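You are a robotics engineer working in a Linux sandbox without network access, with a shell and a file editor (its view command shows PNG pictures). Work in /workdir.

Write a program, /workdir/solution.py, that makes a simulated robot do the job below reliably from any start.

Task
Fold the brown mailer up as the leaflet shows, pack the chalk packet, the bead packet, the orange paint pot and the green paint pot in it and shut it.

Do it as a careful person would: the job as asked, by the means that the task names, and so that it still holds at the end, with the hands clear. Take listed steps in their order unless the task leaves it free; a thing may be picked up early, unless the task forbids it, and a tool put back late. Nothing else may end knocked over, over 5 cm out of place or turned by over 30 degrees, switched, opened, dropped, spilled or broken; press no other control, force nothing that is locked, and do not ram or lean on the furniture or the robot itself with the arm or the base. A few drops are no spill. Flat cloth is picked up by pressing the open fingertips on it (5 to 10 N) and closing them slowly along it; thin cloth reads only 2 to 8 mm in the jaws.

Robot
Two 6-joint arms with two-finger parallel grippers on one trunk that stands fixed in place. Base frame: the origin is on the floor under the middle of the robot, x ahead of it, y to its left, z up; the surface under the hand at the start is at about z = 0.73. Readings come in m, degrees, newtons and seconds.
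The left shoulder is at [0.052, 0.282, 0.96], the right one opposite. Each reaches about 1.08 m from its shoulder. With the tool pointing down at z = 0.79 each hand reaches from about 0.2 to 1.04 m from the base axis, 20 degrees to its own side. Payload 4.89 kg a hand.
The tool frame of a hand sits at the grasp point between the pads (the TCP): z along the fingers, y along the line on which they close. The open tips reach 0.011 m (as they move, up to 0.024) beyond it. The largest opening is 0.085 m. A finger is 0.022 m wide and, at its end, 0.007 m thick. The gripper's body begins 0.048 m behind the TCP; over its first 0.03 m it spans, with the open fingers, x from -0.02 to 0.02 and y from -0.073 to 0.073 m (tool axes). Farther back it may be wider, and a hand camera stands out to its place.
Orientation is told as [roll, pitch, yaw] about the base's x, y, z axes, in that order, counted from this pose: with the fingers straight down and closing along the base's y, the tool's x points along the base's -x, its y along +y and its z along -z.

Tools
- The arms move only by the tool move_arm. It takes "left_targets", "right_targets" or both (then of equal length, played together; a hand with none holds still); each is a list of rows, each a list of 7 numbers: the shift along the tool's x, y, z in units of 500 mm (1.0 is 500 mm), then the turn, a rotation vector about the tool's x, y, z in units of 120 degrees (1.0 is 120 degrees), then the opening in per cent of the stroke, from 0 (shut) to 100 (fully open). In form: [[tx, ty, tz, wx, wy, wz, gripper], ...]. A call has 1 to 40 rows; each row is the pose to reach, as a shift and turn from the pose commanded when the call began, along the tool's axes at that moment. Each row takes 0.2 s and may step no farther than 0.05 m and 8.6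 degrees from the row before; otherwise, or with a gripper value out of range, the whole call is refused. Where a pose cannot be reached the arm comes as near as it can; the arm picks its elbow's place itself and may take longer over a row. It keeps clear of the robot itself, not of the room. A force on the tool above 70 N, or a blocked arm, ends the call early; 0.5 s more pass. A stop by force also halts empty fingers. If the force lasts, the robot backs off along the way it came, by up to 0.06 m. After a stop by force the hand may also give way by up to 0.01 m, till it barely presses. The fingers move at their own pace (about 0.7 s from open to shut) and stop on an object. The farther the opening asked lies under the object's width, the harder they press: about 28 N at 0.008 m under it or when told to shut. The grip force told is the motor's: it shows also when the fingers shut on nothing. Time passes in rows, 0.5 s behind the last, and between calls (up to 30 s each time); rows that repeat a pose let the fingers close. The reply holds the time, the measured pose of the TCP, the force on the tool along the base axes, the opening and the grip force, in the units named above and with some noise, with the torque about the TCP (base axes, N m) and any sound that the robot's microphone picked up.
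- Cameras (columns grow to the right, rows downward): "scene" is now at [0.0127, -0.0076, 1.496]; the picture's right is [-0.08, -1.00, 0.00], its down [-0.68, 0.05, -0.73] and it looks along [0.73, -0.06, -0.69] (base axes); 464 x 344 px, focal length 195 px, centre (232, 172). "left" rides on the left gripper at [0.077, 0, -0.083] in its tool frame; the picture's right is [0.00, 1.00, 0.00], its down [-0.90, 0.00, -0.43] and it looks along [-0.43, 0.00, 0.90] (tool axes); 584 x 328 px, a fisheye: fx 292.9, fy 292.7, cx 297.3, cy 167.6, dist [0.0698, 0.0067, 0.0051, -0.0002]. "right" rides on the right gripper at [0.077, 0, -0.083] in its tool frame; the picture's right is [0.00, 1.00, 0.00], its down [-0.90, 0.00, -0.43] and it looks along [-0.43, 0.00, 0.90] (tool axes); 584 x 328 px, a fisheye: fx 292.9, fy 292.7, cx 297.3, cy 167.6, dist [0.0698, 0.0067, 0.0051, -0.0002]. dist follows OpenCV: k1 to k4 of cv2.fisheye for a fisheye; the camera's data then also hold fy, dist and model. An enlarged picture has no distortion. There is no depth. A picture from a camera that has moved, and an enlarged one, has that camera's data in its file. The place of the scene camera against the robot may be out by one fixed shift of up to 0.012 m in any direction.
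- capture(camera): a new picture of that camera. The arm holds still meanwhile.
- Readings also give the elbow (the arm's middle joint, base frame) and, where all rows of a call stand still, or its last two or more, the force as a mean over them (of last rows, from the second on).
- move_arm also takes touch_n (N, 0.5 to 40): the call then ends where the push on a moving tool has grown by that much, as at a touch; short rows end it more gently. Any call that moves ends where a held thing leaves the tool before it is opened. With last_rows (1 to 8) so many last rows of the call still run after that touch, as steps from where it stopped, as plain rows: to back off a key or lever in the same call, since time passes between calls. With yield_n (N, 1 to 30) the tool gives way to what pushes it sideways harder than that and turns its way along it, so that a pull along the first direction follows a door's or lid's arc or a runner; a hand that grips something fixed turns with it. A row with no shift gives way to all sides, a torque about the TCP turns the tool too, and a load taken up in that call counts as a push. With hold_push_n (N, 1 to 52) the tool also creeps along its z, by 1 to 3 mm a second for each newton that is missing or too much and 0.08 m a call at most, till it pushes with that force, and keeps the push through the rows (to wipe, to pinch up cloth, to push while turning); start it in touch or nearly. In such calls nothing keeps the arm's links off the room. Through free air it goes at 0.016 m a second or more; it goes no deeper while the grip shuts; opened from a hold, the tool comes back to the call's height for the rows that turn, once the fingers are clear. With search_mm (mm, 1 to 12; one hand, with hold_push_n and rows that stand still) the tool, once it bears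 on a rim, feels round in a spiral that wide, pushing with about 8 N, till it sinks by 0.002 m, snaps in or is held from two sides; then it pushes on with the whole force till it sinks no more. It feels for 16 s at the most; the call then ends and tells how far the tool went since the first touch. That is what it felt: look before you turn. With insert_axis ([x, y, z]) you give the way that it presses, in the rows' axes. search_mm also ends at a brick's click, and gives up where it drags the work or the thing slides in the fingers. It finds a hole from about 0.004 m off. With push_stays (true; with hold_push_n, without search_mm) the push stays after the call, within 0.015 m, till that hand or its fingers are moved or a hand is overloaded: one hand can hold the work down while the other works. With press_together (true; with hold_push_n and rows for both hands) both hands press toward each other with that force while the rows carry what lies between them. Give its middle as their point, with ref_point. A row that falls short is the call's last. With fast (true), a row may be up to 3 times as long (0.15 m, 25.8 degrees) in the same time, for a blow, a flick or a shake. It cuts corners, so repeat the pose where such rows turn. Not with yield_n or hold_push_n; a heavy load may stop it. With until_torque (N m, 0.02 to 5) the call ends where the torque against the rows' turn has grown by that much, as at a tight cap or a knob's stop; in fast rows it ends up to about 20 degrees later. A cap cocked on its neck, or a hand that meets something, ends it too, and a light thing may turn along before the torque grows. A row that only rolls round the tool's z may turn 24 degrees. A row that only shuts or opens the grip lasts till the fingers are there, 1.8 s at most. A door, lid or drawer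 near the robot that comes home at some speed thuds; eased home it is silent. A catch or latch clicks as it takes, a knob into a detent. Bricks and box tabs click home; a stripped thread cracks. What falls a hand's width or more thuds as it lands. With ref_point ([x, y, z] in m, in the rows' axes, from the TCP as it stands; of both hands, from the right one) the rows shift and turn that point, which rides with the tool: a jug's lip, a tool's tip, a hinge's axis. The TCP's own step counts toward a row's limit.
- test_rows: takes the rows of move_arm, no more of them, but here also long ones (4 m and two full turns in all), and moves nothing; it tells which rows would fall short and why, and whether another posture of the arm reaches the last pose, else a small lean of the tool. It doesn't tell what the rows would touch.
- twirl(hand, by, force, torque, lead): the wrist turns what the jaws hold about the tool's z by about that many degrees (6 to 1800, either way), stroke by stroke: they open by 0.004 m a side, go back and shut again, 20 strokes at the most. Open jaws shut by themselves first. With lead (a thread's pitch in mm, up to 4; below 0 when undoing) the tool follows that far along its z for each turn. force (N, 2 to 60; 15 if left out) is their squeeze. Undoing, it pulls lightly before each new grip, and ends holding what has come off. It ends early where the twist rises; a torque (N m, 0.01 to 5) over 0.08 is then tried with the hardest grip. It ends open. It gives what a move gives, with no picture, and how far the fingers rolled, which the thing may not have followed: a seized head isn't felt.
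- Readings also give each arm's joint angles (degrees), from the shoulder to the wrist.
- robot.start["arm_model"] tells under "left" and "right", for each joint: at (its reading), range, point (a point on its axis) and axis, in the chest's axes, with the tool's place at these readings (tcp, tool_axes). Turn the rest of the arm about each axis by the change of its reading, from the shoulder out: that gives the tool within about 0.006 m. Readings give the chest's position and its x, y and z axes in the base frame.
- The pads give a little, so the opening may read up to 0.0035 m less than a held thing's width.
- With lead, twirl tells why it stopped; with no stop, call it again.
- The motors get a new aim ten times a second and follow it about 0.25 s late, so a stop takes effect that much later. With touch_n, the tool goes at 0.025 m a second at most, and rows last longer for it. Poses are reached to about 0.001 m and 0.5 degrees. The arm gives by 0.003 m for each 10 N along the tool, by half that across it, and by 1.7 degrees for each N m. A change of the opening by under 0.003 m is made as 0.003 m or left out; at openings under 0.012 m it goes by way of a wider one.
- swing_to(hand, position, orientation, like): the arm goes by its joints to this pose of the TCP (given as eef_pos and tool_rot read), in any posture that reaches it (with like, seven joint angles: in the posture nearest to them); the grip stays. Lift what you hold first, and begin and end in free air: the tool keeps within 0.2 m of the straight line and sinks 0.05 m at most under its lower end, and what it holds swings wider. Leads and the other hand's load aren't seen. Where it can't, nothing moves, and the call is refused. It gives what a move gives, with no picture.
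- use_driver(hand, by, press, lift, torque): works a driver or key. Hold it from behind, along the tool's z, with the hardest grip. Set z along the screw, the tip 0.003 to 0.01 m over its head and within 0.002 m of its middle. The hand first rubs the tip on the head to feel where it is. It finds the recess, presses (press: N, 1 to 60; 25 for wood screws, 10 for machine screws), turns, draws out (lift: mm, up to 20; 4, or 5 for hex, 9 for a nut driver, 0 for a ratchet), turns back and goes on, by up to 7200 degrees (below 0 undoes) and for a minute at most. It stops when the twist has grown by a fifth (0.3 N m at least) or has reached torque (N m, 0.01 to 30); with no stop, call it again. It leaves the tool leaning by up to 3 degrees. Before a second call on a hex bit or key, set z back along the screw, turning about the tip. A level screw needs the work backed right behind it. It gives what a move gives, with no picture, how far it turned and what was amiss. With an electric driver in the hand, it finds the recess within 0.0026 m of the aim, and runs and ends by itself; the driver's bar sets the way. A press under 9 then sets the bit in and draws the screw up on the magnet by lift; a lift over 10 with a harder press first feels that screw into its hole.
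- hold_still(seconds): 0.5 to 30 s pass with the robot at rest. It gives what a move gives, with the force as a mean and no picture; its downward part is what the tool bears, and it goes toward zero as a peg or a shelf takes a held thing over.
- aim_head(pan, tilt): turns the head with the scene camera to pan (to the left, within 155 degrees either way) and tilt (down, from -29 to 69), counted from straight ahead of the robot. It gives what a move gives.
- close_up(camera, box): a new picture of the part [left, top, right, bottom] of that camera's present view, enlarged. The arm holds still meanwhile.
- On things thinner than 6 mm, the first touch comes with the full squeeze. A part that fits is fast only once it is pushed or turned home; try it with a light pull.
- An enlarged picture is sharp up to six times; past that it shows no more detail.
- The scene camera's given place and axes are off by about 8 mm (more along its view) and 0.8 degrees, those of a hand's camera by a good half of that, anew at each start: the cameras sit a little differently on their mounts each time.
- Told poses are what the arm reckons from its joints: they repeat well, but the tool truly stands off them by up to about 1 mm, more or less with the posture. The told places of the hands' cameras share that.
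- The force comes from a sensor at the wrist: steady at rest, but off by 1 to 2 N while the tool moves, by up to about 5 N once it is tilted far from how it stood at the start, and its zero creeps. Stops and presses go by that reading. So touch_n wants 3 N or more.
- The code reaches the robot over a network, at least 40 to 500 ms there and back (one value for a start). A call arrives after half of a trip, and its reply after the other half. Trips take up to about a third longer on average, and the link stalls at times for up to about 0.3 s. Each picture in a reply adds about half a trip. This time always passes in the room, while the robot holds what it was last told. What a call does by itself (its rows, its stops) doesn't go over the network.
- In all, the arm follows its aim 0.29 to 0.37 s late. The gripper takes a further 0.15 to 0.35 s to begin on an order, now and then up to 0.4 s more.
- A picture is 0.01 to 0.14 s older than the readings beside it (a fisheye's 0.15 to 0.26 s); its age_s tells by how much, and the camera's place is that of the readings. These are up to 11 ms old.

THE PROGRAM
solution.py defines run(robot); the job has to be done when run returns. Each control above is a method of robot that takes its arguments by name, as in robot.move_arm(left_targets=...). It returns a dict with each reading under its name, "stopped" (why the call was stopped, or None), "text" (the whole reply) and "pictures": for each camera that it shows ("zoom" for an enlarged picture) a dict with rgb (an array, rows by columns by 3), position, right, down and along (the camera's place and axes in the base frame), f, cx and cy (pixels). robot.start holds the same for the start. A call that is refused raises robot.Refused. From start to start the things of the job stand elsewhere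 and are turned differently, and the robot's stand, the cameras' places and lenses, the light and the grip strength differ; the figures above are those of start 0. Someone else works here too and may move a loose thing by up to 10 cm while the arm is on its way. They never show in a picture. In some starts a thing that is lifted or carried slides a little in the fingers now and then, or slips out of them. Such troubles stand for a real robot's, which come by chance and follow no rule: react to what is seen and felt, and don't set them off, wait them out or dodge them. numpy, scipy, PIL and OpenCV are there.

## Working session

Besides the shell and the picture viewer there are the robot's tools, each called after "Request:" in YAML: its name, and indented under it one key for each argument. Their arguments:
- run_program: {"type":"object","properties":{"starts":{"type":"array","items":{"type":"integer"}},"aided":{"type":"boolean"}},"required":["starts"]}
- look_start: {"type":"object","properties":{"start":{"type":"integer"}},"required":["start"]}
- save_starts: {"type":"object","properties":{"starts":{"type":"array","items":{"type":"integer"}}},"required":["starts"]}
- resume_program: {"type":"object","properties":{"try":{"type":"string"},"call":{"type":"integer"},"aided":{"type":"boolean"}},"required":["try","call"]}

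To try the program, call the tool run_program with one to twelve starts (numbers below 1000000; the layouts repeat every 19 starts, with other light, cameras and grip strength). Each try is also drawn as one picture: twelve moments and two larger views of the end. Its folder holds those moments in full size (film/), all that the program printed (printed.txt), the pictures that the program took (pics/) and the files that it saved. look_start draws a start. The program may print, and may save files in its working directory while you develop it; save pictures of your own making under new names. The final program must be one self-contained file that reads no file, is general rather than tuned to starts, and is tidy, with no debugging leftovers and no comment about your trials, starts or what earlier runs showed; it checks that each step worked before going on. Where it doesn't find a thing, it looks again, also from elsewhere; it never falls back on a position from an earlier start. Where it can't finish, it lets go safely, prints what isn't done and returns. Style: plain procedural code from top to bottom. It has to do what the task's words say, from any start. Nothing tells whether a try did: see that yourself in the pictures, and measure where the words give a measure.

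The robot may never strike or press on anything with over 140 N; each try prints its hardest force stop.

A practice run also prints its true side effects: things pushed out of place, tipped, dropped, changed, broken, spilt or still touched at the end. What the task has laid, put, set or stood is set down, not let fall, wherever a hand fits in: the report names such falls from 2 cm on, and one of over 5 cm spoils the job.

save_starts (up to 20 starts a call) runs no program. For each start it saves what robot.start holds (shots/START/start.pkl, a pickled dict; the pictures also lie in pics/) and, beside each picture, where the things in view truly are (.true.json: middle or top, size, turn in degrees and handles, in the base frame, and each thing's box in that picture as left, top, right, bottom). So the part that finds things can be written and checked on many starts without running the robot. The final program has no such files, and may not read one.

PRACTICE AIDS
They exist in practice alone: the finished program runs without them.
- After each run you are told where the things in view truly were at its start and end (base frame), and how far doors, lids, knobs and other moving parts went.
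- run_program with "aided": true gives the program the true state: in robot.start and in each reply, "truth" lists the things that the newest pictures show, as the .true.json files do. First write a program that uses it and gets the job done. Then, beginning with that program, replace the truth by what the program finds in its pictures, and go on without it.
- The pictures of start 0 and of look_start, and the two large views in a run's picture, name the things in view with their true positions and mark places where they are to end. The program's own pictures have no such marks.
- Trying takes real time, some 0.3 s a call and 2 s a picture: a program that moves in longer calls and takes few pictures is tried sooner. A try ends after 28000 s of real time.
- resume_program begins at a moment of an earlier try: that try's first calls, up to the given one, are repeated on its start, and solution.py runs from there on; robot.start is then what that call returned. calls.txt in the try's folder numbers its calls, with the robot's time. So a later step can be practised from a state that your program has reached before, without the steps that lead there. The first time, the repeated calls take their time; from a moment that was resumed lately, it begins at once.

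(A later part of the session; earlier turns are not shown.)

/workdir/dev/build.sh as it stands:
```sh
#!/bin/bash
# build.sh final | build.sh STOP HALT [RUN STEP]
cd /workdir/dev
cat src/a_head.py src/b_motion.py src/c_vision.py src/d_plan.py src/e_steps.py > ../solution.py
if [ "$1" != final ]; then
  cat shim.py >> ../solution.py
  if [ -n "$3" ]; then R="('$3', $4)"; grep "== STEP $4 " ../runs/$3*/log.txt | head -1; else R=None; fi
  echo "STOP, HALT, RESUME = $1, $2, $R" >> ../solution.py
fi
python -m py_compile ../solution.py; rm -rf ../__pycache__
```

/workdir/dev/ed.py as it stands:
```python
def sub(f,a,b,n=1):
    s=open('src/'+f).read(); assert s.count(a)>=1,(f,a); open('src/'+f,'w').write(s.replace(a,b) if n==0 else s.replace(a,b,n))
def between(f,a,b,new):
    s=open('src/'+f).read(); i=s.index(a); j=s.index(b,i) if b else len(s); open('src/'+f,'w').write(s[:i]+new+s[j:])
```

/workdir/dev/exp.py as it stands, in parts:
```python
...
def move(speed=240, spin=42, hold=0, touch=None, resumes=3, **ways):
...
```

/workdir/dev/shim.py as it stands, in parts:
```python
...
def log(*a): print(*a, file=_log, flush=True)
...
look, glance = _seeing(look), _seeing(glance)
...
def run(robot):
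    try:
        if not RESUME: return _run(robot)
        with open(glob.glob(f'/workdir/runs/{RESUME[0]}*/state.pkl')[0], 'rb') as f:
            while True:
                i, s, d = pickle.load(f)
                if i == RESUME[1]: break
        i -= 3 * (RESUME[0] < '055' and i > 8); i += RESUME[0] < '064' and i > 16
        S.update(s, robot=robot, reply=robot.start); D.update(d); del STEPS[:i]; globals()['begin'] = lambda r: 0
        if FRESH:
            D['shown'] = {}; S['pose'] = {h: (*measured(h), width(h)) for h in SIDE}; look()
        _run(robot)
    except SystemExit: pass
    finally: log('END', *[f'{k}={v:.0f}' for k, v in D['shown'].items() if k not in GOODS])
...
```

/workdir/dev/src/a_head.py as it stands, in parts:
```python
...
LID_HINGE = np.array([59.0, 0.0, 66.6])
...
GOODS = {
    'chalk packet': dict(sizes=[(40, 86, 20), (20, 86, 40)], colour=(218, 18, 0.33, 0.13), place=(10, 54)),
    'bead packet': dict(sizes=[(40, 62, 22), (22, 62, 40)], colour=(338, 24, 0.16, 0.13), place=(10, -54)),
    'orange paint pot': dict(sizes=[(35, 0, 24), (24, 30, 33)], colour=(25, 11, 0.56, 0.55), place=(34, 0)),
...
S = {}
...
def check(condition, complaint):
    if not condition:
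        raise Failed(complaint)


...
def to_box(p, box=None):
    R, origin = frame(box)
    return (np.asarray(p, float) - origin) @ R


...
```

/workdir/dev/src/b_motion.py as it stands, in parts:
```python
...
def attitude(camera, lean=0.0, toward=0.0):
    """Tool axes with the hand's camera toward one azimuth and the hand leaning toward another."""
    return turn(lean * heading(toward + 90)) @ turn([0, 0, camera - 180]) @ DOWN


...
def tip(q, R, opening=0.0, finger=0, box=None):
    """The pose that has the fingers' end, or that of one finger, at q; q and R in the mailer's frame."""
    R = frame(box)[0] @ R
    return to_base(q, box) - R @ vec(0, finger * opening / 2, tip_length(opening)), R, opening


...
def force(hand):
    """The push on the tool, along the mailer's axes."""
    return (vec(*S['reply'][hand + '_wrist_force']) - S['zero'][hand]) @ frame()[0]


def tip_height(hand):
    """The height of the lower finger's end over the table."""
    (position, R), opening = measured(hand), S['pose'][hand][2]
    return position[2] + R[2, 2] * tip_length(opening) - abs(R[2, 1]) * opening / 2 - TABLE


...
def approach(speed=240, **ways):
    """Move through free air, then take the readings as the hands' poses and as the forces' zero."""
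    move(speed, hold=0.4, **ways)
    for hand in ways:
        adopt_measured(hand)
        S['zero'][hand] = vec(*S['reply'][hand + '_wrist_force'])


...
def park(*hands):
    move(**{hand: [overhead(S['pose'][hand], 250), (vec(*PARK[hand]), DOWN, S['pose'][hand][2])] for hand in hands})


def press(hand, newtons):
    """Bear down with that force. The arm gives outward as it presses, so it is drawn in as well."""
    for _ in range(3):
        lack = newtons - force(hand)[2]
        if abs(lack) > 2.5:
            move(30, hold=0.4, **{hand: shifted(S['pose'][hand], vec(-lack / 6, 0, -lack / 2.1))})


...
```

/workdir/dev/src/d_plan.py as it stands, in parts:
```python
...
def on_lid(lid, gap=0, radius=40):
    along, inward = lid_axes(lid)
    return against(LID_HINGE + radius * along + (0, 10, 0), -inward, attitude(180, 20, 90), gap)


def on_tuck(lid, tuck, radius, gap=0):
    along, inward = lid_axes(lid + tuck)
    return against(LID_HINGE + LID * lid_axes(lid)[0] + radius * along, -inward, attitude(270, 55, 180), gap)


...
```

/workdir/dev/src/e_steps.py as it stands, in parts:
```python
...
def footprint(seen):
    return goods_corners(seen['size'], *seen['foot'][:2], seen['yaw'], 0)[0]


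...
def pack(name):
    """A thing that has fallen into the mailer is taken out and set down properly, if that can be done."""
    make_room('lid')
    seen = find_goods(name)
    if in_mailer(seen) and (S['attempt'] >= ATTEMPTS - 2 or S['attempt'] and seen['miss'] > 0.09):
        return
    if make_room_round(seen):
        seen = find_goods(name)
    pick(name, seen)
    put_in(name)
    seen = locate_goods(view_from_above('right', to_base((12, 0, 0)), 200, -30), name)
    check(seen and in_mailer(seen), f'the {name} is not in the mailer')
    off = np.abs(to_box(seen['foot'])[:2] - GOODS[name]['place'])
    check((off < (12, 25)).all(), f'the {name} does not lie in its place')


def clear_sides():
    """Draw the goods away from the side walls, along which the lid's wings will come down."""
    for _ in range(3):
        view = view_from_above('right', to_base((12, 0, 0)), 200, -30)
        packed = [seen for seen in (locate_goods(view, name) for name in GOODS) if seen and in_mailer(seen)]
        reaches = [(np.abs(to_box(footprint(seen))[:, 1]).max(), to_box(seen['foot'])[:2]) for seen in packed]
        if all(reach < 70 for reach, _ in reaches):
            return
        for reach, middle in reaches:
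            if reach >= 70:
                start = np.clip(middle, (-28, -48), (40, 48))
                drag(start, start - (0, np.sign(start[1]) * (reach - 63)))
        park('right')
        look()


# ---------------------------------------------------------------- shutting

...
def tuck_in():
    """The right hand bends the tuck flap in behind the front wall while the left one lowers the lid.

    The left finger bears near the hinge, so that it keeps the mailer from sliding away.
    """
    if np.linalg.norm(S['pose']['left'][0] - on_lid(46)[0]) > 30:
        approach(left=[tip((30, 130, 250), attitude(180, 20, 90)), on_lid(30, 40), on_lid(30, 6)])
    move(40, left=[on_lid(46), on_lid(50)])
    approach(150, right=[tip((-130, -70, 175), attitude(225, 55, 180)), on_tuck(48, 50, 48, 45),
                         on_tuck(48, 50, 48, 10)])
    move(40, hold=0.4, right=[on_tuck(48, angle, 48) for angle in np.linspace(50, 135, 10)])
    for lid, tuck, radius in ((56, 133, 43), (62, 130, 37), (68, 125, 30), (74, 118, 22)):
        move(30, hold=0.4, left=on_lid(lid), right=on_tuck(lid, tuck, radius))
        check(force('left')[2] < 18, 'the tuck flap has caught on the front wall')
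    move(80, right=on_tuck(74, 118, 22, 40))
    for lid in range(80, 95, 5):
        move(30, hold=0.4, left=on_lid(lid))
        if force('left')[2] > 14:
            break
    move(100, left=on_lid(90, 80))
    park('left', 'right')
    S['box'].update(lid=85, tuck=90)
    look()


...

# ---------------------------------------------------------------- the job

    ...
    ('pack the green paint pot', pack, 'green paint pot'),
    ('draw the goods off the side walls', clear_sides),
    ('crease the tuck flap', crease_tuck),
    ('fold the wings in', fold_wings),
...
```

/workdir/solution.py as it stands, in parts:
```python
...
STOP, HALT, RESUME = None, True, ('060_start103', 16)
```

```bash
cd /workdir; cat runs/064_start103/log.txt | cut -c1-230
```

```text
== STEP 16 draw the goods off the side walls n=322 t=767 @-0.1,-0.9,0.1
323 768s approach:338<view_from_above<clear_sides:1315 | R(-51,-29,165.9) w0.0 F(0,-0,0)   
   GOODS chalk right [10.4 53.9  3. ] 3 40 0.021 err [ 0.7 -0.2  1.9]
   GOODS bead  right [ 10.1 -55.4   3. ] -1 40 0.027 err [1.1 0.5 0.9]
   GOODS orang right [33.9 -0.1  3. ] -4 35 0.009 err [  0.    0.8 -60.8]
   GOODS green right [-5. -0.  3.] 1 35 0.007 err [  0.1  -0.1 -52.5]
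325 771s approach:338<drag<clear_sides:1323 | R(10,48,57.8) w0.0 F(-0,-0,1)   
326 774s drag:1201<clear_sides:1323 | R(10,48,24.5) w0.0 F(-1,1,1)   
327 775s press:361<drag<clear_sides:1323 | R(10,48,24.6) w0.0 F(1,0,3)   
328 776s drag:1205<clear_sides:1323 | R(9,36,24.5) w0.0 F(0,2,4) chalk=[10. 49. 13.]t0 bead =[  9. -60.  14.]t0 orang=[34. -5. 15.]t0 green=[-5. -5. 15.]t0 @-0.1,-4.9,0.1  
329 778s drag:1206<clear_sides:1323 | R(-13,34,129.5) w0.0 F(-1,0,0)   
330 780s approach:338<drag<clear_sides:1323 | R(11,-48,58.4) w0.0 F(-1,-0,-0)   
331 782s drag:1201<clear_sides:1323 | R(10,-48,26.6) w0.0 F(1,-0,1)   
332 784s press:361<drag<clear_sides:1323 | R(10,-48,26.7) w0.0 F(3,-1,4)   
333 785s drag:1205<clear_sides:1323 | R(9,-35,27.9) w0.0 F(0,-1,6) bead =[ 10. -53.  18.]t13   
334 787s drag:1206<clear_sides:1323 | R(-14,-35,131.9) w0.0 F(0,1,-1) bead =[ 10. -55.  14.]t0   
335 790s park:353<clear_sides:1324 | R(-324,-487,265.6) w0.0 F(-0,0,0)   
   LOOK 336 moved 4.2 share 0.95 box 740,146,-0.1 err @-0.6,-0.9,0.1 F=93/90 B=89/88 Lid=-20/-22
337 794s approach:338<view_from_above<clear_sides:1315 | R(-53,-28,164.7) w0.0 F(1,1,-0) @-0.6,-0.9,0.1  
   GOODS chalk right [10.8 53.5  3. ] 3 40 0.019 err [1.5 0.4 2.1]
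   GOODS bead  right [ 10.1 -50.7   3. ] 0 40 0.028 err [0.6 0.2 0.4]
   GOODS orang right [34.1 -0.3  3. ] -3 35 0.010 err [  0.7   0.6 -59.7]
   GOODS green right [-5.  0.  3.] 1 35 0.005 err [  0.6  -0.1 -52.9]
339 797s approach:338<drag<clear_sides:1323 | R(11,48,58.7) w0.0 F(-0,-2,1)   
340 800s drag:1201<clear_sides:1323 | R(11,48,24.7) w0.0 F(-0,2,1)   
341 801s press:361<drag<clear_sides:1323 | R(11,48,24.8) w0.0 F(1,2,3)   
342 803s drag:1205<clear_sides:1323 | R(10,37,24.6) w0.0 F(-1,4,3) @0.4,-2.9,0.1  
343 804s drag:1206<clear_sides:1323 | R(-12,35,129.8) w0.0 F(0,1,-2)   
344 806s approach:338<drag<clear_sides:1323 | R(11,-48,57.2) w0.0 F(-1,1,-1)   
345 809s drag:1201<clear_sides:1323 | R(11,-48,26.5) w0.0 F(0,0,1)   
346 810s press:361<drag<clear_sides:1323 | R(10,-48,26.4) w0.0 F(2,-0,3)   
347 811s drag:1205<clear_sides:1323 | R(9,-40,26.6) w0.0 F(-0,-2,5)   
348 813s drag:1206<clear_sides:1323 | R(-14,-41,132.5) w0.0 F(1,0,-0)   
349 816s park:353<clear_sides:1324 | R(-317,-488,265.3) w0.0 F(1,1,-0)   
   LOOK 350 moved 1.9 share 0.95 box 740,144,-0.1 err @-0.2,-1.1,0.1 F=93/90 B=89/88 Lid=-20/-22
351 820s approach:338<view_from_above<clear_sides:1315 | R(-53,-29,165.2) w0.0 F(1,1,-0) @-0.2,-1.1,0.1  
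   GOODS chalk right [10.3 53.   3. ] 183 40 0.021 err [0.5 0.2 1.7]
   GOODS bead  right [  8.8 -46.7   3. ] 0 40 0.025 err [0.9 0.4 1.2]
   GOODS orang right [33.3 -0.6  3. ] -1 35 0.011 err [ -0.5   0.5 -58.3]
   GOODS green right [-5.2 -0.3  3. ] 14 35 0.007 err [ -0.   -0.2 -40.4]
353 823s approach:338<drag<clear_sides:1323 | R(11,48,58.4) w0.0 F(0,0,0)   
354 826s drag:1201<clear_sides:1323 | R(11,48,24.4) w0.0 F(-0,-1,1)   
355 827s press:361<drag<clear_sides:1323 | R(11,48,24.4) w0.0 F(-1,-1,3)   
356 829s drag:1205<clear_sides:1323 | R(10,37,24.5) w0.0 F(-2,2,4) chalk=[10. 50. 13.]t0 orang=[34. -4. 15.]t0 green=[-5. -3. 15.]t0 @0.8,-3.1,0.1  
357 830s drag:1206<clear_sides:1323 | R(-13,36,129.9) w0.0 F(-1,-1,-1)   
358 834s park:353<clear_sides:1324 | R(-321,-483,264.1) w0.0 F(-1,0,-0)   
   LOOK 359 moved 2.9 share 0.95 box 741,141,-0.0 err @0.2,-0.5,0.0 F=93/90 B=89/88 Lid=-20/-22
== STEP 17 crease the tuck flap n=359 t=834 @0.2,-0.5,0.0
360 836s park:353<crease_tuck:1331 | R(-322,-480,265.1) w0.0 F(-1,0,-1) @0.2,-0.5,0.0  
   LOOK 361 moved 0.2 share 0.95 box 741,142,0.1 err @0.2,-0.6,-0.1 F=93/90 B=89/88 Lid=-20/-22
   PLAN lid now 0 best 2 at [740. 150.  -0.]
362 840s approach:338<crease_tuck:1334 | L(124,-0,275.0) w67.8 F(-1,0,-1) @0.2,-0.6,-0.1  
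363 841s crease_tuck:1335 | L(124,1,205.4) w67.8 F(1,1,1)   
364 845s crease_tuck:1336 | L(107,0,200.4) w2.9 F(0,-0,0) chalk=[16. 52. 13.]t0 bead =[ 14. -48.  14.]t0 orang=[39. -2. 15.]t0 green=[-1. -1. 15.]t0 tk=22 @5.2,-0.6,-0.1  
365 852s crease_tuck:1338 | L(86,0,181.8) w2.9 F(2,1,11) chalk=[21. 52. 13.]t0 bead =[ 18. -48.  14.]t0 orang=[44. -2. 15.]t0 green=[ 3. -1. 15.]t0 tk=94 B=91 @10.2,-0.6,-0.1  
366 855s crease_tuck:1339 | L(79,0,200.5) w2.9 F(0,1,4) tk=50 Lid=-16 @9.2,-1.6,-0.1  
367 857s set_opening:345<crease_tuck:1340 | L(79,0,199.6) w33.9 F(-0,0,1) Lid=-19 @9.2,-0.6,-0.1  
368 859s crease_tuck:1341 | L(33,-1,265.5) w33.9 F(-0,1,1)   
369 863s park:353<crease_tuck:1343 | L(-290,378,266.9) w33.9 F(1,-0,1)   
   LOOK 370 moved 9.8 share 0.95 box 750,142,-0.1 err @-0.3,-0.7,0.1 F=93/90 B=90/91 Lid=-16/-19 tk=49/50
== STEP 18 fold the wings in n=370 t=863 @-0.3,-0.7,0.1
371 868s approach:338<fold_wings:1354 | L(87,135,178.8) w40.6 F(1,1,1) | R(86,-135,178.7) w42.2 F(1,0,0) @-0.3,-0.7,0.1  
372 869s fold_wings:1356 | L(79,117,137.3) w40.6 F(-1,-1,-0) | R(79,-117,138.2) w42.2 F(-1,-1,0)   
373 871s fold_wings:1357 | L(72,117,138.8) w2.9 F(-0,-2,-1) | R(71,-116,139.6) w2.9 F(-0,2,-1) RT=78 Lid=-11 @0.7,-0.7,0.1  
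374 880s fold_wings:1360 | L(-20,78,91.1) w3.2 F(-3,-4,-1) | R(-20,-78,92.5) w3.2 F(-1,-0,1) chalk=[ 8. 53. 13.]t0 bead =[  4. -47.  14.]t0 orang=[32. -1. 15.]t0 green=[-15.   0.  15.]t0 rw=91 lw=91 @1.7,0.3,0.1  
375 883s set_opening:345<fold_wings:1362 | L(-20,78,91.2) w14.7 F(-3,-1,0) lw=88 @1.7,-0.7,-0.9  
376 884s fold_wings:1364 | L(-58,79,104.6) w14.7 F(-2,-1,-0) Lid=44   
377 888s approach:338<fold_wings:1365 | L(41,10,105.4) w0.0 F(-0,-0,-1)   
378 889s fold_wings:1367 | L(38,11,102.5) w0.0 F(1,-0,2) @1.7,-0.7,0.1  
379 892s set_opening:345<fold_wings:1368 | R(-21,-78,92.4) w14.7 F(-2,-5,-0) rw=88 @0.7,-0.7,0.1  
380 893s fold_wings:1370 | R(-58,-78,105.7) w14.7 F(-2,-5,-0) @-0.3,-0.7,0.1  
381 894s fold_wings:1371 | R(-108,-108,126.4) w0.0 F(-2,-4,0) chalk=[ 5. 52. 13.]t0 green=[-18.  -1.  15.]t0   
== STEP 19 tuck the flap in n=381 t=894 @-0.3,-0.7,0.1
382 896s tuck_in:1382 | L(35,10,101.3) w0.0 F(2,0,5) bead =[ -0. -48.  14.]t0 orang=[29. -2. 15.]t0 @-2.3,-0.7,0.1  
383 900s approach:338<tuck_in:1383 | R(-75,0,153.1) w0.0 F(-2,-4,-0)   
384 904s tuck_in:1385 | R(-28,-0,94.5) w0.0 F(-3,1,1) tk=136 Lid=47 @-0.3,-0.7,0.1  
385 906s tuck_in:1387 | L(31,10,98.1) w0.0 F(3,1,4) | R(-34,-0,85.8) w0.0 F(-3,1,0) tk=132 Lid=50 @-0.3,-0.7,1.1  
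386 908s tuck_in:1387 | L(30,10,96.3) w0.0 F(4,0,7) | R(-39,-1,81.4) w0.0 F(-2,1,-1) tk=127 Lid=53   
387 909s tuck_in:1387 | L(26,10,92.5) w0.0 F(5,-0,7) | R(-45,-0,78.3) w0.0 F(-1,0,-2) tk=122 Lid=59 @-1.3,-0.7,1.1  
388 911s tuck_in:1387 | L(24,10,88.1) w0.0 F(4,0,7) | R(-52,-1,74.2) w0.0 F(-2,0,-1) tk=116 Lid=65   
389 912s tuck_in:1389 | R(-90,-1,66.7) w0.0 F(1,1,-1) Lid=67 tk=105   
390 913s tuck_in:1391 | L(21,10,81.3) w0.0 F(1,0,6) Lid=74 tk=102   
391 915s tuck_in:1391 | L(20,10,76.6) w0.0 F(2,0,5) Lid=80 tk=99   
392 916s tuck_in:1391 | L(19,10,72.8) w0.0 F(1,0,5) Lid=84 tk=95   
393 918s tuck_in:1394 | L(19,10,150.1) w0.0 F(0,0,0)   
394 923s park:353<tuck_in:1395 | L(-301,379,264.9) w0.0 F(-0,-1,0) | R(-329,-482,265.8) w0.0 F(1,5,-0)   
   LOOK 395 moved 3.0 share 0.95 box 749,142,0.7 err @0.1,-1.0,0.3 F=93/90 B=91/91 Lid=85/84 tk=90/95
== STEP 20 press the lid shut n=395 t=923 @0.1,-1.0,0.3
396 927s approach:338<shut_lid:1401 | L(-16,10,100.4) w0.0 F(0,-0,1) @0.1,-1.0,0.3  
397 929s shut_lid:1402 | L(-16,10,66.5) w0.0 F(-1,0,5) Lid=91 tk=88 LT=79   
398 930s press:361<shut_lid:1403 | L(-16,10,66.2) w0.0 F(-2,1,12)   
399 932s shut_lid:1405 | L(-16,10,150.1) w0.0 F(0,1,-2)   
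400 936s approach:338<shut_lid:1408 | L(-10,135,215.3) w0.0 F(0,1,-1)   
   FINAL lid 83.06450022309664 0.8694362017804155
402 940s park:353<shut_lid:1410 | L(-295,382,266.0) w0.0 F(0,-1,0)   
END F=90 lfe=90 rfe=90 tk=88 Lid=91 B=91 rbe=90 lbe=90 RI=101 RT=78 RO=90 LI=99 LT=79 LO=90 rw=88 lw=88
```

```bash
cd /workdir/dev; python - <<'E'
from ed import *
between('e_steps.py','def clear_sides():','# ---------------------------------------------------------------- shutting','')
sub('e_steps.py',"""    ('draw the goods off the side walls', clear_sides),\n""",'')
sub('a_head.py','place=(10, 54)','place=(12, 50)')
sub('a_head.py','place=(10, -54)','place=(12, -50)')
sub('e_steps.py',"""    check((off < (12, 25)).all(), f'the {name} does not lie in its place')
""","""    check((off < (12, 25)).all(), f'the {name} does not lie in its place')
    check(np.abs(to_box(footprint(seen))[:, 1]).max() < 79, f'the {name} lies where a wing of the lid comes down')
""")
between('e_steps.py','''    for lid, tuck, radius in ((56, 133''','# ---------------------------------------------------------------- the job','''    for lid, tuck, radius in ((54, 134, 43), (61, 130, 37), (68, 124, 30), (74, 117, 22)):
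        move(30, hold=0.4, left=on_lid(lid + 6), right=on_tuck(lid, tuck, radius))
        check(force('left')[2] < 18, 'the tuck flap has caught on the front wall')
    move(80, right=on_tuck(74, 117, 22, 40))
    move(30, hold=0.4, left=on_lid(88))
    move(100, left=on_lid(88, 80))
    park('left', 'right')
    S['box'].update(lid=85, tuck=90)
    look()


def shut_lid():
    """Press the lid home, let go of it, and feel whether it has stayed down."""
    approach(left=[tip((-10, 130, 200), attitude(180, 20, 90)), on_lid(90, 35, 85)])
    move(touch=10, left=on_lid(90, -6, 85))
    press('left', 14)
    approach(30, left=on_lid(90, 15, 85))
    touched = move(touch=3, left=on_lid(90, -6, 85))
    height = tip_height('left')
    move(100, left=on_lid(90, 80, 85))
    park('left')
    check(touched and abs(height - LID_HINGE[2]) < 4, 'the lid does not stay shut')
    S['box']['lid'] = 90
    look()


''')
s=open('shim.py').read()
s=s.replace("; i += RESUME[0] < '064' and i > 16","")
open('shim.py','w').write(s)
E
sed -n '/^def put_in/,/^def make_room_round/p' src/e_steps.py | tail -12; ./build.sh None True 058_start66 12
```

```text
    set_opening('right', size[0] + 6, 0.8)
    S['carried'] = None
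    move(50, right=backed(S['pose']['right'], 35))
    if side:
        R = attitude(180, 12, 180)
        approach(70, right=[opened(S['pose']['right'], 0), tip((x - 4, -18 * side, 40), R)])
        if not move(touch=4, right=tip((x, -18 * side, 9), R)):
            move(40, hold=0.2, right=[tip((x, y - side * (size[0] / 2 + 10), 9), R), tip((x, 10 * side, 12), R)])
    move(150, right=backed(S['pose']['right'], 90))


def make_room_round(seen):
== STEP 12 pack the chalk packet n=224 t=553 @-1.8,0.3,-0.1
```

```bash
cd /workdir/dev; python - <<'E'
from ed import *
sub('a_head.py','place=(12, 50)','place=(10, 50)')
sub('a_head.py','place=(12, -50)','place=(10, -50)')
sub('e_steps.py','tip((x - 4, -18 * side, 40), R)','tip((x - 4, -16 * side, 40), R)')
sub('e_steps.py','tip((x, -18 * side, 9), R)','tip((x, -16 * side, 9), R)')
E
./build.sh None True 058_start66 12
```

```text
== STEP 12 pack the chalk packet n=224 t=553 @-1.8,0.3,-0.1
```

Request:
resume_program:
  try: "058_start66"
  call: 224
  aided: true

```text
start 66: the program ran to its end; ended at 784 s after 116 calls; force stops 0; side effects: none; picture: runs/065_start66/film.png
truly, at the start (base frame, m): brown mailer middle [0.711, 0.11, 0.731], turned -57.0 degrees; chalk packet middle [0.706, -0.196, 0.744], turned -29.0 degrees; brown mailer inside top [0.714, 0.112, 0.733], turned -57.0 degrees; bead packet middle [0.769, -0.231, 0.745], turned -29.0 degrees; orange paint pot middle [0.654, -0.289, 0.746], turned -29.0 degrees; green paint pot middle [0.717, -0.324, 0.746], turned -29.0 degrees; brown mailer left front ear middle [0.573, 0.157, 0.731], turned to -0.0 degrees (shut 90.0, open 0.0); brown mailer left outer wall middle [0.644, 0.214, 0.731], turned to -0.0 degrees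 (shut 90.0, open 0.0); brown mailer left wall top middle [0.624, 0.244, 0.731], turned to 0.0 degrees (shut 90.0, open 0.0); goods tray middle [0.721, -0.244, 0.736], turned -29.0 degrees; brown mailer front wall middle [0.634, 0.061, 0.731], turned to 0.0 degrees (shut 90.0, open 0.0); brown mailer left inner wall middle [0.605, 0.274, 0.731], turned to 0.0 degrees (shut 90.0, open 0.0); brown mailer left back ear middle [0.725, 0.254, 0.731], turned to 0.0 degrees (shut 90.0, open 0.0); brown mailer back wall middle [0.788, 0.16, 0.731], turned to -0.0 degrees (shut 90.0, open 0.0); brown mailer right front ear middle [0.696, -0.034, 0.731], turned to -0.0 degrees (shut 90.0, open 0.0); brown mailer right outer wall middle [0.777, 0.006, 0.731], turned to -0.0 degrees (shut 90.0, open 0.0)
truly, at the end (base frame, m): brown mailer middle [0.686, 0.148, 0.731], turned -89.0 degrees; chalk packet middle [0.689, 0.205, 0.743], turned -89.0 degrees; brown mailer inside top [0.69, 0.148, 0.733], turned -89.0 degrees; bead packet middle [0.692, 0.093, 0.744], turned -90.0 degrees; orange paint pot middle [0.717, 0.149, 0.745], turned -41.0 degrees; green paint pot middle [0.668, 0.149, 0.745], turned -37.0 degrees; goods tray middle [0.721, -0.244, 0.736], turned -29.0 degrees; brown mailer left wall top middle [0.684, 0.236, 0.797], turned to 79.6 degrees (shut 90.0, open 0.0); brown mailer left front ear middle [0.651, 0.235, 0.763], turned to 89.5 degrees (shut 90.0, open 0.0); brown mailer left outer wall middle [0.684, 0.239, 0.764], turned to 89.7 degrees (shut 90.0, open 0.0); brown mailer left inner wall middle [0.684, 0.232, 0.766], turned to 99.7 degrees (shut 90.0, open 0.0); brown mailer left lid wing middle [0.685, 0.228, 0.77], turned to 89.0 degrees (shut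 90.0, open 0.0)
truly, parts that move: brown mailer left front ear turns from 90 (shut) to 0 (open) degrees: -0 at the start, -77 to 147.4 on the way, 89.5 at the end; brown mailer left outer wall turns from 90 (shut) to 0 (open) degrees: -0 at the start, -0.1 to 90.4 on the way, 89.7 at the end; brown mailer left wall top turns from 90 (shut) to 0 (open) degrees: 0 at the start, -3.2 to 81.2 on the way, 79.6 at the end; brown mailer front wall turns from 90 (shut) to 0 (open) degrees: 0 at the start, 0 to 160.9 on the way, 89.2 at the end; brown mailer left inner wall turns from 90 (shut) to 0 (open) degrees: 0 at the start, -0.1 to 126 on the way, 99.7 at the end; brown mailer left back ear turns from 90 (shut) to 0 (open) degrees: 0 at the start, -72.5 to 149.5 on the way, 89.5 at the end; brown mailer back wall turns from 90 (shut) to 0 (open) degrees: -0 at the start, -0 to 160.9 on the way, 91.2 at the end; brown mailer right front ear turns from 90 (shut) to 0 (open) degrees: -0 at the start, -77 to 148.5 on the way, 89.5 at the end
The mailer is folded, packed and shut.
```

```bash
cd /workdir; grep -E "put_in|STEP|XX|!!" runs/065_start66/log.txt | grep -v "approach\|set_open" | cut -c1-170 | head -30; grep -A40 "STEP 17" runs/065_start66/log.txt | tail -32 | cut -c1-200
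```

```text
== STEP 12 pack the chalk packet n=224 t=553 @-1.8,0.3,-0.1
236 574s put_in:1266<put_in<pack:1305 | R(10,18,15.7) w40.0 F(0,-0,1) chalk=[11. 18. 13.]t0 @-0.9,0.3,-0.0  
238 577s put_in:1269<put_in<pack:1305 | R(2,18,50.7) w46.1 F(0,-0,0)   
240 582s put_in:1273<put_in<pack:1305 | R(10,-16,9.5) w0.0 F(0,-0,0)   
241 584s put_in:1274<put_in<pack:1305 | R(10,10,12.1) w0.0 F(-0,-0,0) chalk=[10. 51. 13.]t0   
242 586s put_in:1275<put_in<pack:1305 | R(-8,10,99.6) w0.0 F(-0,-1,0)   
== STEP 13 pack the bead packet n=244 t=588 @-0.9,0.3,-0.0
256 610s put_in:1266<put_in<pack:1305 | R(9,-18,13.1) w39.2 F(0,-0,1) bead =[ 10. -18.  14.]t0   
258 614s put_in:1269<put_in<pack:1305 | R(2,-18,48.3) w46.1 F(1,-0,-0)   
260 618s put_in:1273<put_in<pack:1305 | R(10,16,8.2) w0.0 F(-0,0,0)   
261 621s put_in:1274<put_in<pack:1305 | R(10,-10,11.0) w0.0 F(0,0,0) bead =[ 10. -51.  14.]t0   
262 622s put_in:1275<put_in<pack:1305 | R(-8,-10,99.5) w0.0 F(0,-0,-0)   
== STEP 14 pack the orange paint pot n=264 t=624 @-1.2,0.1,-0.0
276 646s put_in:1266<put_in<pack:1305 | R(34,-0,14.2) w35.6 F(-0,-0,3) orang=[35.  0. 15.]t0   
278 649s put_in:1269<put_in<pack:1305 | R(27,0,47.4) w40.7 F(-0,-0,-0)   
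279 651s put_in:1275<put_in<pack:1305 | R(8,-0,135.5) w40.7 F(0,-0,-0)   
== STEP 15 pack the green paint pot n=281 t=653 @-1.3,0.1,-0.1
293 674s put_in:1266<put_in<pack:1305 | R(-5,-0,13.8) w35.6 F(1,0,1) green=[-6.  0. 15.]t0   
295 678s put_in:1269<put_in<pack:1305 | R(-13,0,47.1) w41.2 F(-0,-0,-0)   
296 680s put_in:1275<put_in<pack:1305 | R(-31,0,135.2) w41.2 F(-0,0,-0)   
== STEP 16 crease the tuck flap n=298 t=682 @-1.2,0.1,-0.1
== STEP 17 fold the wings in n=309 t=712 @-0.8,-0.6,-0.2
== STEP 18 tuck the flap in n=320 t=743 @0.2,0.4,-0.2
== STEP 19 press the lid shut n=332 t=768 @-1.5,-0.5,-0.3
312 721s fold_wings:1342 | L(72,117,139.1) w2.8 F(1,-1,0) | R(73,-116,139.5) w2.8 F(0,2,1) Lid=-11 @0.2,-0.6,0.8  
313 729s fold_wings:1345 | L(-20,79,92.2) w2.8 F(-0,0,3) | R(-20,-78,91.8) w2.8 F(-1,-2,2) chalk=[ 5. 54. 13.]t0 green=[-15.   0.  15.]t0 lw=91 rw=93 RT=78 @2.2,0.4,0.8  
314 732s set_opening:345<fold_wings:1347 | L(-20,79,91.0) w14.8 F(-2,1,2) lw=88   
315 733s fold_wings:1349 | L(-58,78,105.2) w14.8 F(-1,1,1) Lid=44   
316 737s approach:338<fold_wings:1350 | L(41,10,105.4) w0.0 F(-0,0,1) @3.2,0.4,-0.2  
317 738s fold_wings:1352 | L(38,10,103.4) w0.0 F(3,-0,3) bead =[  7. -55.  14.]t0   
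318 741s set_opening:345<fold_wings:1353 | R(-20,-78,92.0) w14.8 F(1,-2,1) rw=88   
319 742s fold_wings:1355 | R(-57,-77,105.6) w14.8 F(1,-2,1) @1.2,0.4,-0.2  
320 743s fold_wings:1356 | R(-107,-107,125.1) w0.0 F(2,-2,1) orang=[31.  1. 15.]t0 green=[-18.   1.  15.]t0 @0.2,0.4,-0.2  
== STEP 18 tuck the flap in n=320 t=743 @0.2,0.4,-0.2
321 744s tuck_in:1367 | L(36,10,101.7) w0.0 F(2,0,3) @-0.8,0.4,-0.2  
322 748s approach:338<tuck_in:1368 | R(-74,1,151.4) w0.0 F(1,-2,1) chalk=[ 1. 55. 13.]t0 bead =[  3. -55.  14.]t0 @-1.8,0.4,0.8  
323 753s tuck_in:1370 | R(-29,0,95.1) w0.0 F(-3,1,1) chalk=[ 5. 56. 13.]t0 bead =[  7. -55.  14.]t0 tk=134 Lid=48 @1.2,0.4,0.8  
324 754s tuck_in:1372 | L(30,10,98.4) w0.0 F(4,-0,8) | R(-33,0,89.6) w0.0 F(-2,-0,-2) Lid=52 @0.2,0.4,0.8  
325 756s tuck_in:1372 | L(27,10,93.5) w0.0 F(6,0,8) | R(-40,0,84.3) w0.0 F(-2,0,-2) tk=129 Lid=58   
326 757s tuck_in:1372 | L(24,10,88.6) w0.0 F(6,1,9) | R(-46,-0,78.1) w0.0 F(-3,0,-2) tk=125 Lid=65   
327 759s tuck_in:1372 | L(22,10,83.9) w0.0 F(4,-0,9) | R(-52,-0,74.8) w0.0 F(-3,0,-2) tk=116 Lid=70   
328 760s tuck_in:1374 | R(-90,0,67.8) w0.0 F(0,-0,0) chalk=[ 2. 57. 13.]t0 Lid=74 tk=102 @-0.8,0.4,0.8  
329 762s tuck_in:1375 | L(20,10,74.2) w0.0 F(1,-1,5) Lid=82 tk=96   
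330 763s tuck_in:1376 | L(22,11,152.1) w0.0 F(-0,-0,-1)   
331 768s park:353<tuck_in:1377 | L(-234,375,265.5) w0.0 F(0,0,-1) | R(-270,-485,266.1) w0.0 F(-0,2,0)   
   LOOK 332 moved 3.1 share 0.94 box 687,148,1.3 err @-1.5,-0.5,-0.3 F=93/89 B=91/91 Lid=85/82 tk=90/96
== STEP 19 press the lid shut n=332 t=768 @-1.5,-0.5,-0.3
333 772s approach:338<shut_lid:1384 | L(-26,11,105.6) w0.0 F(-0,-1,0) @-1.5,-0.5,-0.3  
334 774s shut_lid:1385 | L(-26,10,65.8) w0.0 F(0,2,4) Lid=91 tk=88 LT=80   
335 776s press:361<shut_lid:1386 | L(-26,10,65.3) w0.0 F(3,1,13)   
336 778s approach:338<shut_lid:1387 | L(-26,10,85.2) w0.0 F(0,0,-1)   
337 780s shut_lid:1388 | L(-25,10,66.7) w0.0 F(-0,-0,2)   
338 781s shut_lid:1390 | L(-26,10,150.6) w0.0 F(-0,0,1)   
339 784s park:353<shut_lid:1391 | L(-228,378,263.3) w0.0 F(0,-0,-1)   
   LOOK 340 moved 0.3 share 0.95 box 687,148,1.3 err @-1.3,-0.3,-0.3 F=93/89 B=91/91 Lid=90/91 tk=90/88
END F=89 lfe=90 rfe=90 tk=88 Lid=91 B=91 rbe=90 lbe=90 RI=100 RT=78 RO=90 LI=99 LT=80 LO=90 lw=88 rw=88
```

```bash
cd /workdir; grep -A16 "STEP 16" runs/065_start66/log.txt | cut -c1-230; sed -n '/STEP 12/,/STEP 16/p' runs/065_start66/log.txt | grep -E "chalk=|bead =|GOODS (chalk|bead)" | cut -c1-200
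```

```text
== STEP 16 crease the tuck flap n=298 t=682 @-1.2,0.1,-0.1
299 685s park:353<crease_tuck:1316 | R(-259,-488,264.5) w0.0 F(0,0,0)   
   LOOK 300 moved 0.1 share 0.91 box 677,148,0.1 err @-1.3,0.0,-0.1 F=93/89 B=88/88 Lid=-21/-23
301 690s approach:338<crease_tuck:1319 | L(124,0,275.9) w68.5 F(-1,-1,-2) @-1.3,0.0,-0.1  
302 691s crease_tuck:1320 | L(124,0,204.1) w68.5 F(0,-1,-0)   
303 695s crease_tuck:1321 | L(107,0,200.2) w2.8 F(-0,-0,-0) chalk=[16. 54. 13.]t0 bead =[ 16. -55.  14.]t0 orang=[40. -0. 15.]t0 green=[-0.  0. 15.]t0 tk=22 Lid=-21 B=90 @3.7,0.0,-0.1  
304 702s crease_tuck:1323 | L(85,-0,181.5) w2.8 F(2,1,12) chalk=[20. 54. 13.]t0 bead =[ 21. -55.  14.]t0 orang=[44. -0. 15.]t0 green=[ 4.  0. 15.]t0 tk=94 Lid=-24 B=91 @8.7,0.0,-0.1  
305 705s crease_tuck:1324 | L(79,0,200.3) w2.8 F(1,-0,4) tk=50 Lid=-15 @8.7,-1.0,-0.1  
306 708s set_opening:345<crease_tuck:1325 | L(78,0,201.6) w34.0 F(-1,-1,1) Lid=-20   
307 709s crease_tuck:1326 | L(32,-0,264.7) w34.0 F(-1,0,0)   
308 712s park:353<crease_tuck:1328 | L(-227,372,268.3) w34.0 F(0,-1,-0)   
   LOOK 309 moved 9.9 share 0.99 box 687,148,0.2 err @-0.8,-0.6,-0.2 F=93/89 B=91/91 Lid=-18/-20 tk=49/50
== STEP 17 fold the wings in n=309 t=712 @-0.8,-0.6,-0.2
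310 717s approach:338<fold_wings:1339 | L(89,135,177.3) w40.7 F(0,-0,-0) | R(88,-137,177.5) w42.0 F(-0,0,-0) @-0.8,-0.6,-0.2  
311 718s fold_wings:1341 | L(81,117,137.1) w40.7 F(-0,0,0) | R(82,-117,136.9) w41.6 F(0,0,0)   
312 721s fold_wings:1342 | L(72,117,139.1) w2.8 F(1,-1,0) | R(73,-116,139.5) w2.8 F(0,2,1) Lid=-11 @0.2,-0.6,0.8  
313 729s fold_wings:1345 | L(-20,79,92.2) w2.8 F(-0,0,3) | R(-20,-78,91.8) w2.8 F(-1,-2,2) chalk=[ 5. 54. 13.]t0 green=[-15.   0.  15.]t0 lw=91 rw=93 RT=78 @2.2,0.4,0.8  
   GOODS chalk scene [  28.3 -342.5    3. ] 62 40 0.013 err [-0.5  1.3  0.6]
   GOODS chalk right [  29.4 -344.4    3. ] 61 40 0.019 err [ 0.6 -0.7 -0.3]
   GOODS bead  right [  91.4 -378.5    3. ] 58 40 0.011 err [-0.3  0.4 -2.9]
   GOODS chalk right [  30.8 -344.4    3. ] 61 40 0.013 err [ 1.  -0.6  0.1]
233 568s approach:338<put_in<put_in | R(-0,-231,65.4) w40.0 F(0,-0,-1) chalk=[   1. -231.   66.]t0   
235 572s approach:338<put_in<put_in | R(7,18,44.9) w40.0 F(-0,0,0) chalk=[ 7. 18. 43.]t1 @-1.9,0.3,-0.0  
236 574s put_in:1266<put_in<pack:1305 | R(10,18,15.7) w40.0 F(0,-0,1) chalk=[11. 18. 13.]t0 @-0.9,0.3,-0.0  
241 584s put_in:1274<put_in<pack:1305 | R(10,10,12.1) w0.0 F(-0,-0,0) chalk=[10. 51. 13.]t0   
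   GOODS chalk right [10.6 48.1  3. ] 4 40 0.020 err [ 0.5 -3.2  2.8]
   GOODS bead  scene [  92.6 -377.8    3. ] 62 40 0.009 err [0.7 0.9 1. ]
   GOODS bead  right [  92.8 -379.5    3. ] 61 40 0.012 err [ 0.8 -0.8 -0.1]
   GOODS chalk right None err None
   GOODS bead  right [  93.5 -379.     3. ] 62 40 0.020 err [0.6 0.8 1.4]
253 604s approach:338<put_in<put_in | R(0,-230,66.6) w39.2 F(0,-0,0) bead =[   1. -231.   67.]t0   
255 608s approach:338<put_in<put_in | R(7,-18,46.3) w39.2 F(-0,1,-0) bead =[  8. -18.  47.]t0 @-1.2,0.1,-0.0  
256 610s put_in:1266<put_in<pack:1305 | R(9,-18,13.1) w39.2 F(0,-0,1) bead =[ 10. -18.  14.]t0   
261 621s put_in:1274<put_in<pack:1305 | R(10,-10,11.0) w0.0 F(0,0,0) bead =[ 10. -51.  14.]t0   
   GOODS bead  right [ 11.9 -52.1   3. ] 0 40 0.028 err [ 2.1 -1.2  0.1]
   GOODS chalk right None err None
   GOODS bead  right None err None
   GOODS chalk right None err None
   GOODS bead  right None err None
294 677s set_opening:345<put_in<put_in | R(-5,-0,13.5) w41.2 F(0,0,-0) bead =[ 10. -55.  14.]t0   
```

```bash
cd /workdir; grep -h "XX FAILED" runs/0[45]*/log.txt | sort | uniq -c | sort -rn | head -30; grep -l "left the tool" runs/*/log.txt | head; python - <<'E'
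import glob,re
for f in sorted(glob.glob('runs/05[48]_*/log.txt')):
    o=[]
    for l in open(f):
        m=re.search(r'approach:\d+<put_in<put_in \| R\((-?\d+),(-?\d+),([\d.]+)\) w([\d.]+).*?(chalk|bead |orang|green)=\[ *(-?\d+)\. +(-?\d+)\. +(-?\d+)\.\]t(\d+)',l)
        if m and abs(int(m[2]))<30: o.append(f"{m[5][:2]} dx{int(m[6])-int(m[1])} dz{float(m[8])-float(m[3]):.0f} t{m[9]}")
    print(f[5:17],o)
E
```

```text
      6 XX FAILED pack the orange paint pot the orange paint pot does not lie midway between the fingers
      6 XX FAILED pack the chalk packet the chalk packet is not in the fingers
      5 XX FAILED raise the front wall no table under the finger
      4 XX FAILED pack the orange paint pot the orange paint pot is not to be seen
      2 XX FAILED shut the lid the lid does not stay shut
      2 XX FAILED raise the front wall the edge of the flap was not caught
      2 XX FAILED raise the front wall the arm was stopped: stopped in row 10 (right hand): the force on the tool passed its limit at 70 N (the readings are from after the stop); the commanded pose is now the measured one
      2 XX FAILED pack the orange paint pot the orange paint pot is not in the fingers
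      2 XX FAILED pack the orange paint pot test drop
      2 XX FAILED pack the green paint pot test drop
      2 XX FAILED pack the chalk packet test drop
      2 XX FAILED pack the bead packet test drop
      1 XX FAILED turn over the left side wall the side wall is not doubled over
      1 XX FAILED raise the front wall the flap is not in the fingers
      1 XX FAILED raise the front wall the flap could not be caught
      1 XX FAILED raise the front wall the arm was stopped: stopped in row 6 (right hand): the force on the tool passed its limit at 70 N (the readings are from after the stop); the commanded pose is now the measured one
      1 XX FAILED raise the front wall no floor under the finger
      1 XX FAILED raise the back wall the flap could not be caught
      1 XX FAILED pack the orange paint pot the orange paint pot is not held by its middle
      1 XX FAILED pack the chalk packet the chalk packet slipped out of the fingers
      1 XX FAILED pack the chalk packet the chalk packet is not held by its middle
      1 XX FAILED pack the chalk packet the chalk packet does not lie midway between the fingers
      1 XX FAILED pack the bead packet the bead packet slipped out of the fingers
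      1 XX FAILED pack the bead packet the bead packet is not in the fingers
      1 XX FAILED fold the front wall the flap is not in the fingers
      1 XX FAILED fold the front wall the arm was stopped: stopped in row 15 (left hand): the force on the tool passed its limit at 70 N (the readings are from after the stop); the commanded pose is now the measured one
runs/047_start17/log.txt
runs/049_start0/log.txt
runs/049_start3/log.txt
runs/050_start14/log.txt
runs/050_start18/log.txt
runs/050_start3/log.txt
runs/050_start5/log.txt
runs/053_start21/log.txt
runs/053_start23/log.txt
runs/053_start25/log.txt
054_start38/ ['ch dx1 dz2 t1', 'be dx1 dz1 t0', 'or dx1 dz0 t0', 'gr dx0 dz1 t0']
054_start41/ ['ch dx5 dz1 t0', 'be dx5 dz1 t0', 'or dx4 dz-3 t2', 'gr dx3 dz1 t0']
054_start43/ []
054_start45/ ['ch dx4 dz1 t0', 'be dx4 dz0 t0', 'or dx4 dz1 t1', 'gr dx1 dz0 t0']
054_start46/ ['ch dx3 dz1 t0', 'be dx3 dz1 t0', 'or dx2 dz1 t1', 'gr dx1 dz-0 t0']
054_start47/ ['ch dx4 dz-7 t0', 'be dx2 dz0 t0', 'or dx0 dz0 t0', 'gr dx0 dz1 t0']
054_start49/ ['ch dx2 dz1 t0', 'be dx2 dz0 t0', 'or dx1 dz-0 t0', 'gr dx1 dz1 t0']
054_start52/ ['ch dx3 dz0 t0', 'be dx2 dz0 t0', 'or dx0 dz0 t0', 'gr dx1 dz0 t0']
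054_start54/ ['ch dx1 dz0 t1', 'be dx2 dz-2 t1', 'or dx0 dz-0 t1', 'gr dx0 dz0 t0']
054_start55/ ['ch dx2 dz-1 t0', 'be dx3 dz0 t0', 'or dx2 dz0 t0', 'gr dx2 dz1 t0']
054_start56/ []
054_start60/ ['ch dx3 dz1 t0', 'be dx2 dz1 t0', 'or dx2 dz1 t0', 'gr dx0 dz1 t0']
058_start46/ ['ch dx2 dz1 t0', 'be dx4 dz0 t0', 'or dx3 dz1 t0', 'gr dx1 dz-0 t0']
058_start56/ ['ch dx2 dz1 t0', 'be dx3 dz2 t0', 'or dx3 dz0 t1', 'gr dx1 dz0 t0']
058_start57/ ['ch dx0 dz0 t0', 'be dx0 dz1 t0', 'or dx0 dz1 t0', 'gr dx1 dz1 t0']
058_start58/ ['ch dx2 dz1 t0', 'be dx1 dz0 t0', 'or dx2 dz1 t0', 'gr dx0 dz1 t0']
058_start59/ ['ch dx2 dz2 t0', 'be dx2 dz1 t0', 'or dx1 dz1 t0', 'gr dx1 dz0 t0']
058_start61/ ['ch dx1 dz0 t0', 'be dx0 dz2 t0', 'or dx-1 dz1 t0', 'gr dx0 dz1 t0']
058_start62/ ['ch dx2 dz-3 t1', 'be dx3 dz1 t0', 'or dx0 dz1 t0', 'gr dx0 dz1 t0']
058_start63/ ['ch dx0 dz1 t0', 'be dx0 dz0 t0', 'or dx0 dz1 t0', 'gr dx0 dz-0 t0']
058_start64/ ['ch dx1 dz1 t0', 'be dx2 dz1 t1', 'or dx1 dz0 t0', 'gr dx0 dz1 t0']
058_start65/ ['ch dx3 dz1 t0', 'be dx3 dz1 t0', 'or dx0 dz1 t0', 'gr dx0 dz0 t0']
058_start66/ ['ch dx1 dz-2 t1', 'be dx0 dz1 t0', 'or dx-1 dz2 t0', 'gr dx-1 dz1 t0']
058_start67/ ['ch dx0 dz0 t0', 'be dx-1 dz1 t0', 'or dx-1 dz1 t1', 'gr dx-1 dz1 t1']
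```

```bash
cd /workdir; python - <<'E'
from PIL import Image
import glob
fs=sorted(glob.glob('runs/065_start66/pics/*_right.png'))
print(fs)
W=Image.new('RGB',(1500,700),'black')
a=Image.open(fs[-2]); W.paste(a.crop((170,130,430,328)).resize((910,693),Image.LANCZOS),(0,0))
a=Image.open('runs/062_start103/pics/419_left.png'); W.paste(a.crop((250,0,350,100)).resize((590,590),Image.LANCZOS),(910,0))
W.save('dev/f103.png')
E
```

```text
['runs/065_start66/pics/271_right.png', 'runs/065_start66/pics/275_right.png', 'runs/065_start66/pics/288_right.png', 'runs/065_start66/pics/292_right.png', 'runs/065_start66/pics/296_right.png', 'runs/065_start66/pics/309_right.png', 'runs/065_start66/pics/313_right.png', 'runs/065_start66/pics/317_right.png', 'runs/065_start66/pics/327_right.png', 'runs/065_start66/pics/331_right.png', 'runs/065_start66/pics/335_right.png', 'runs/065_start66/pics/344_right.png']
```

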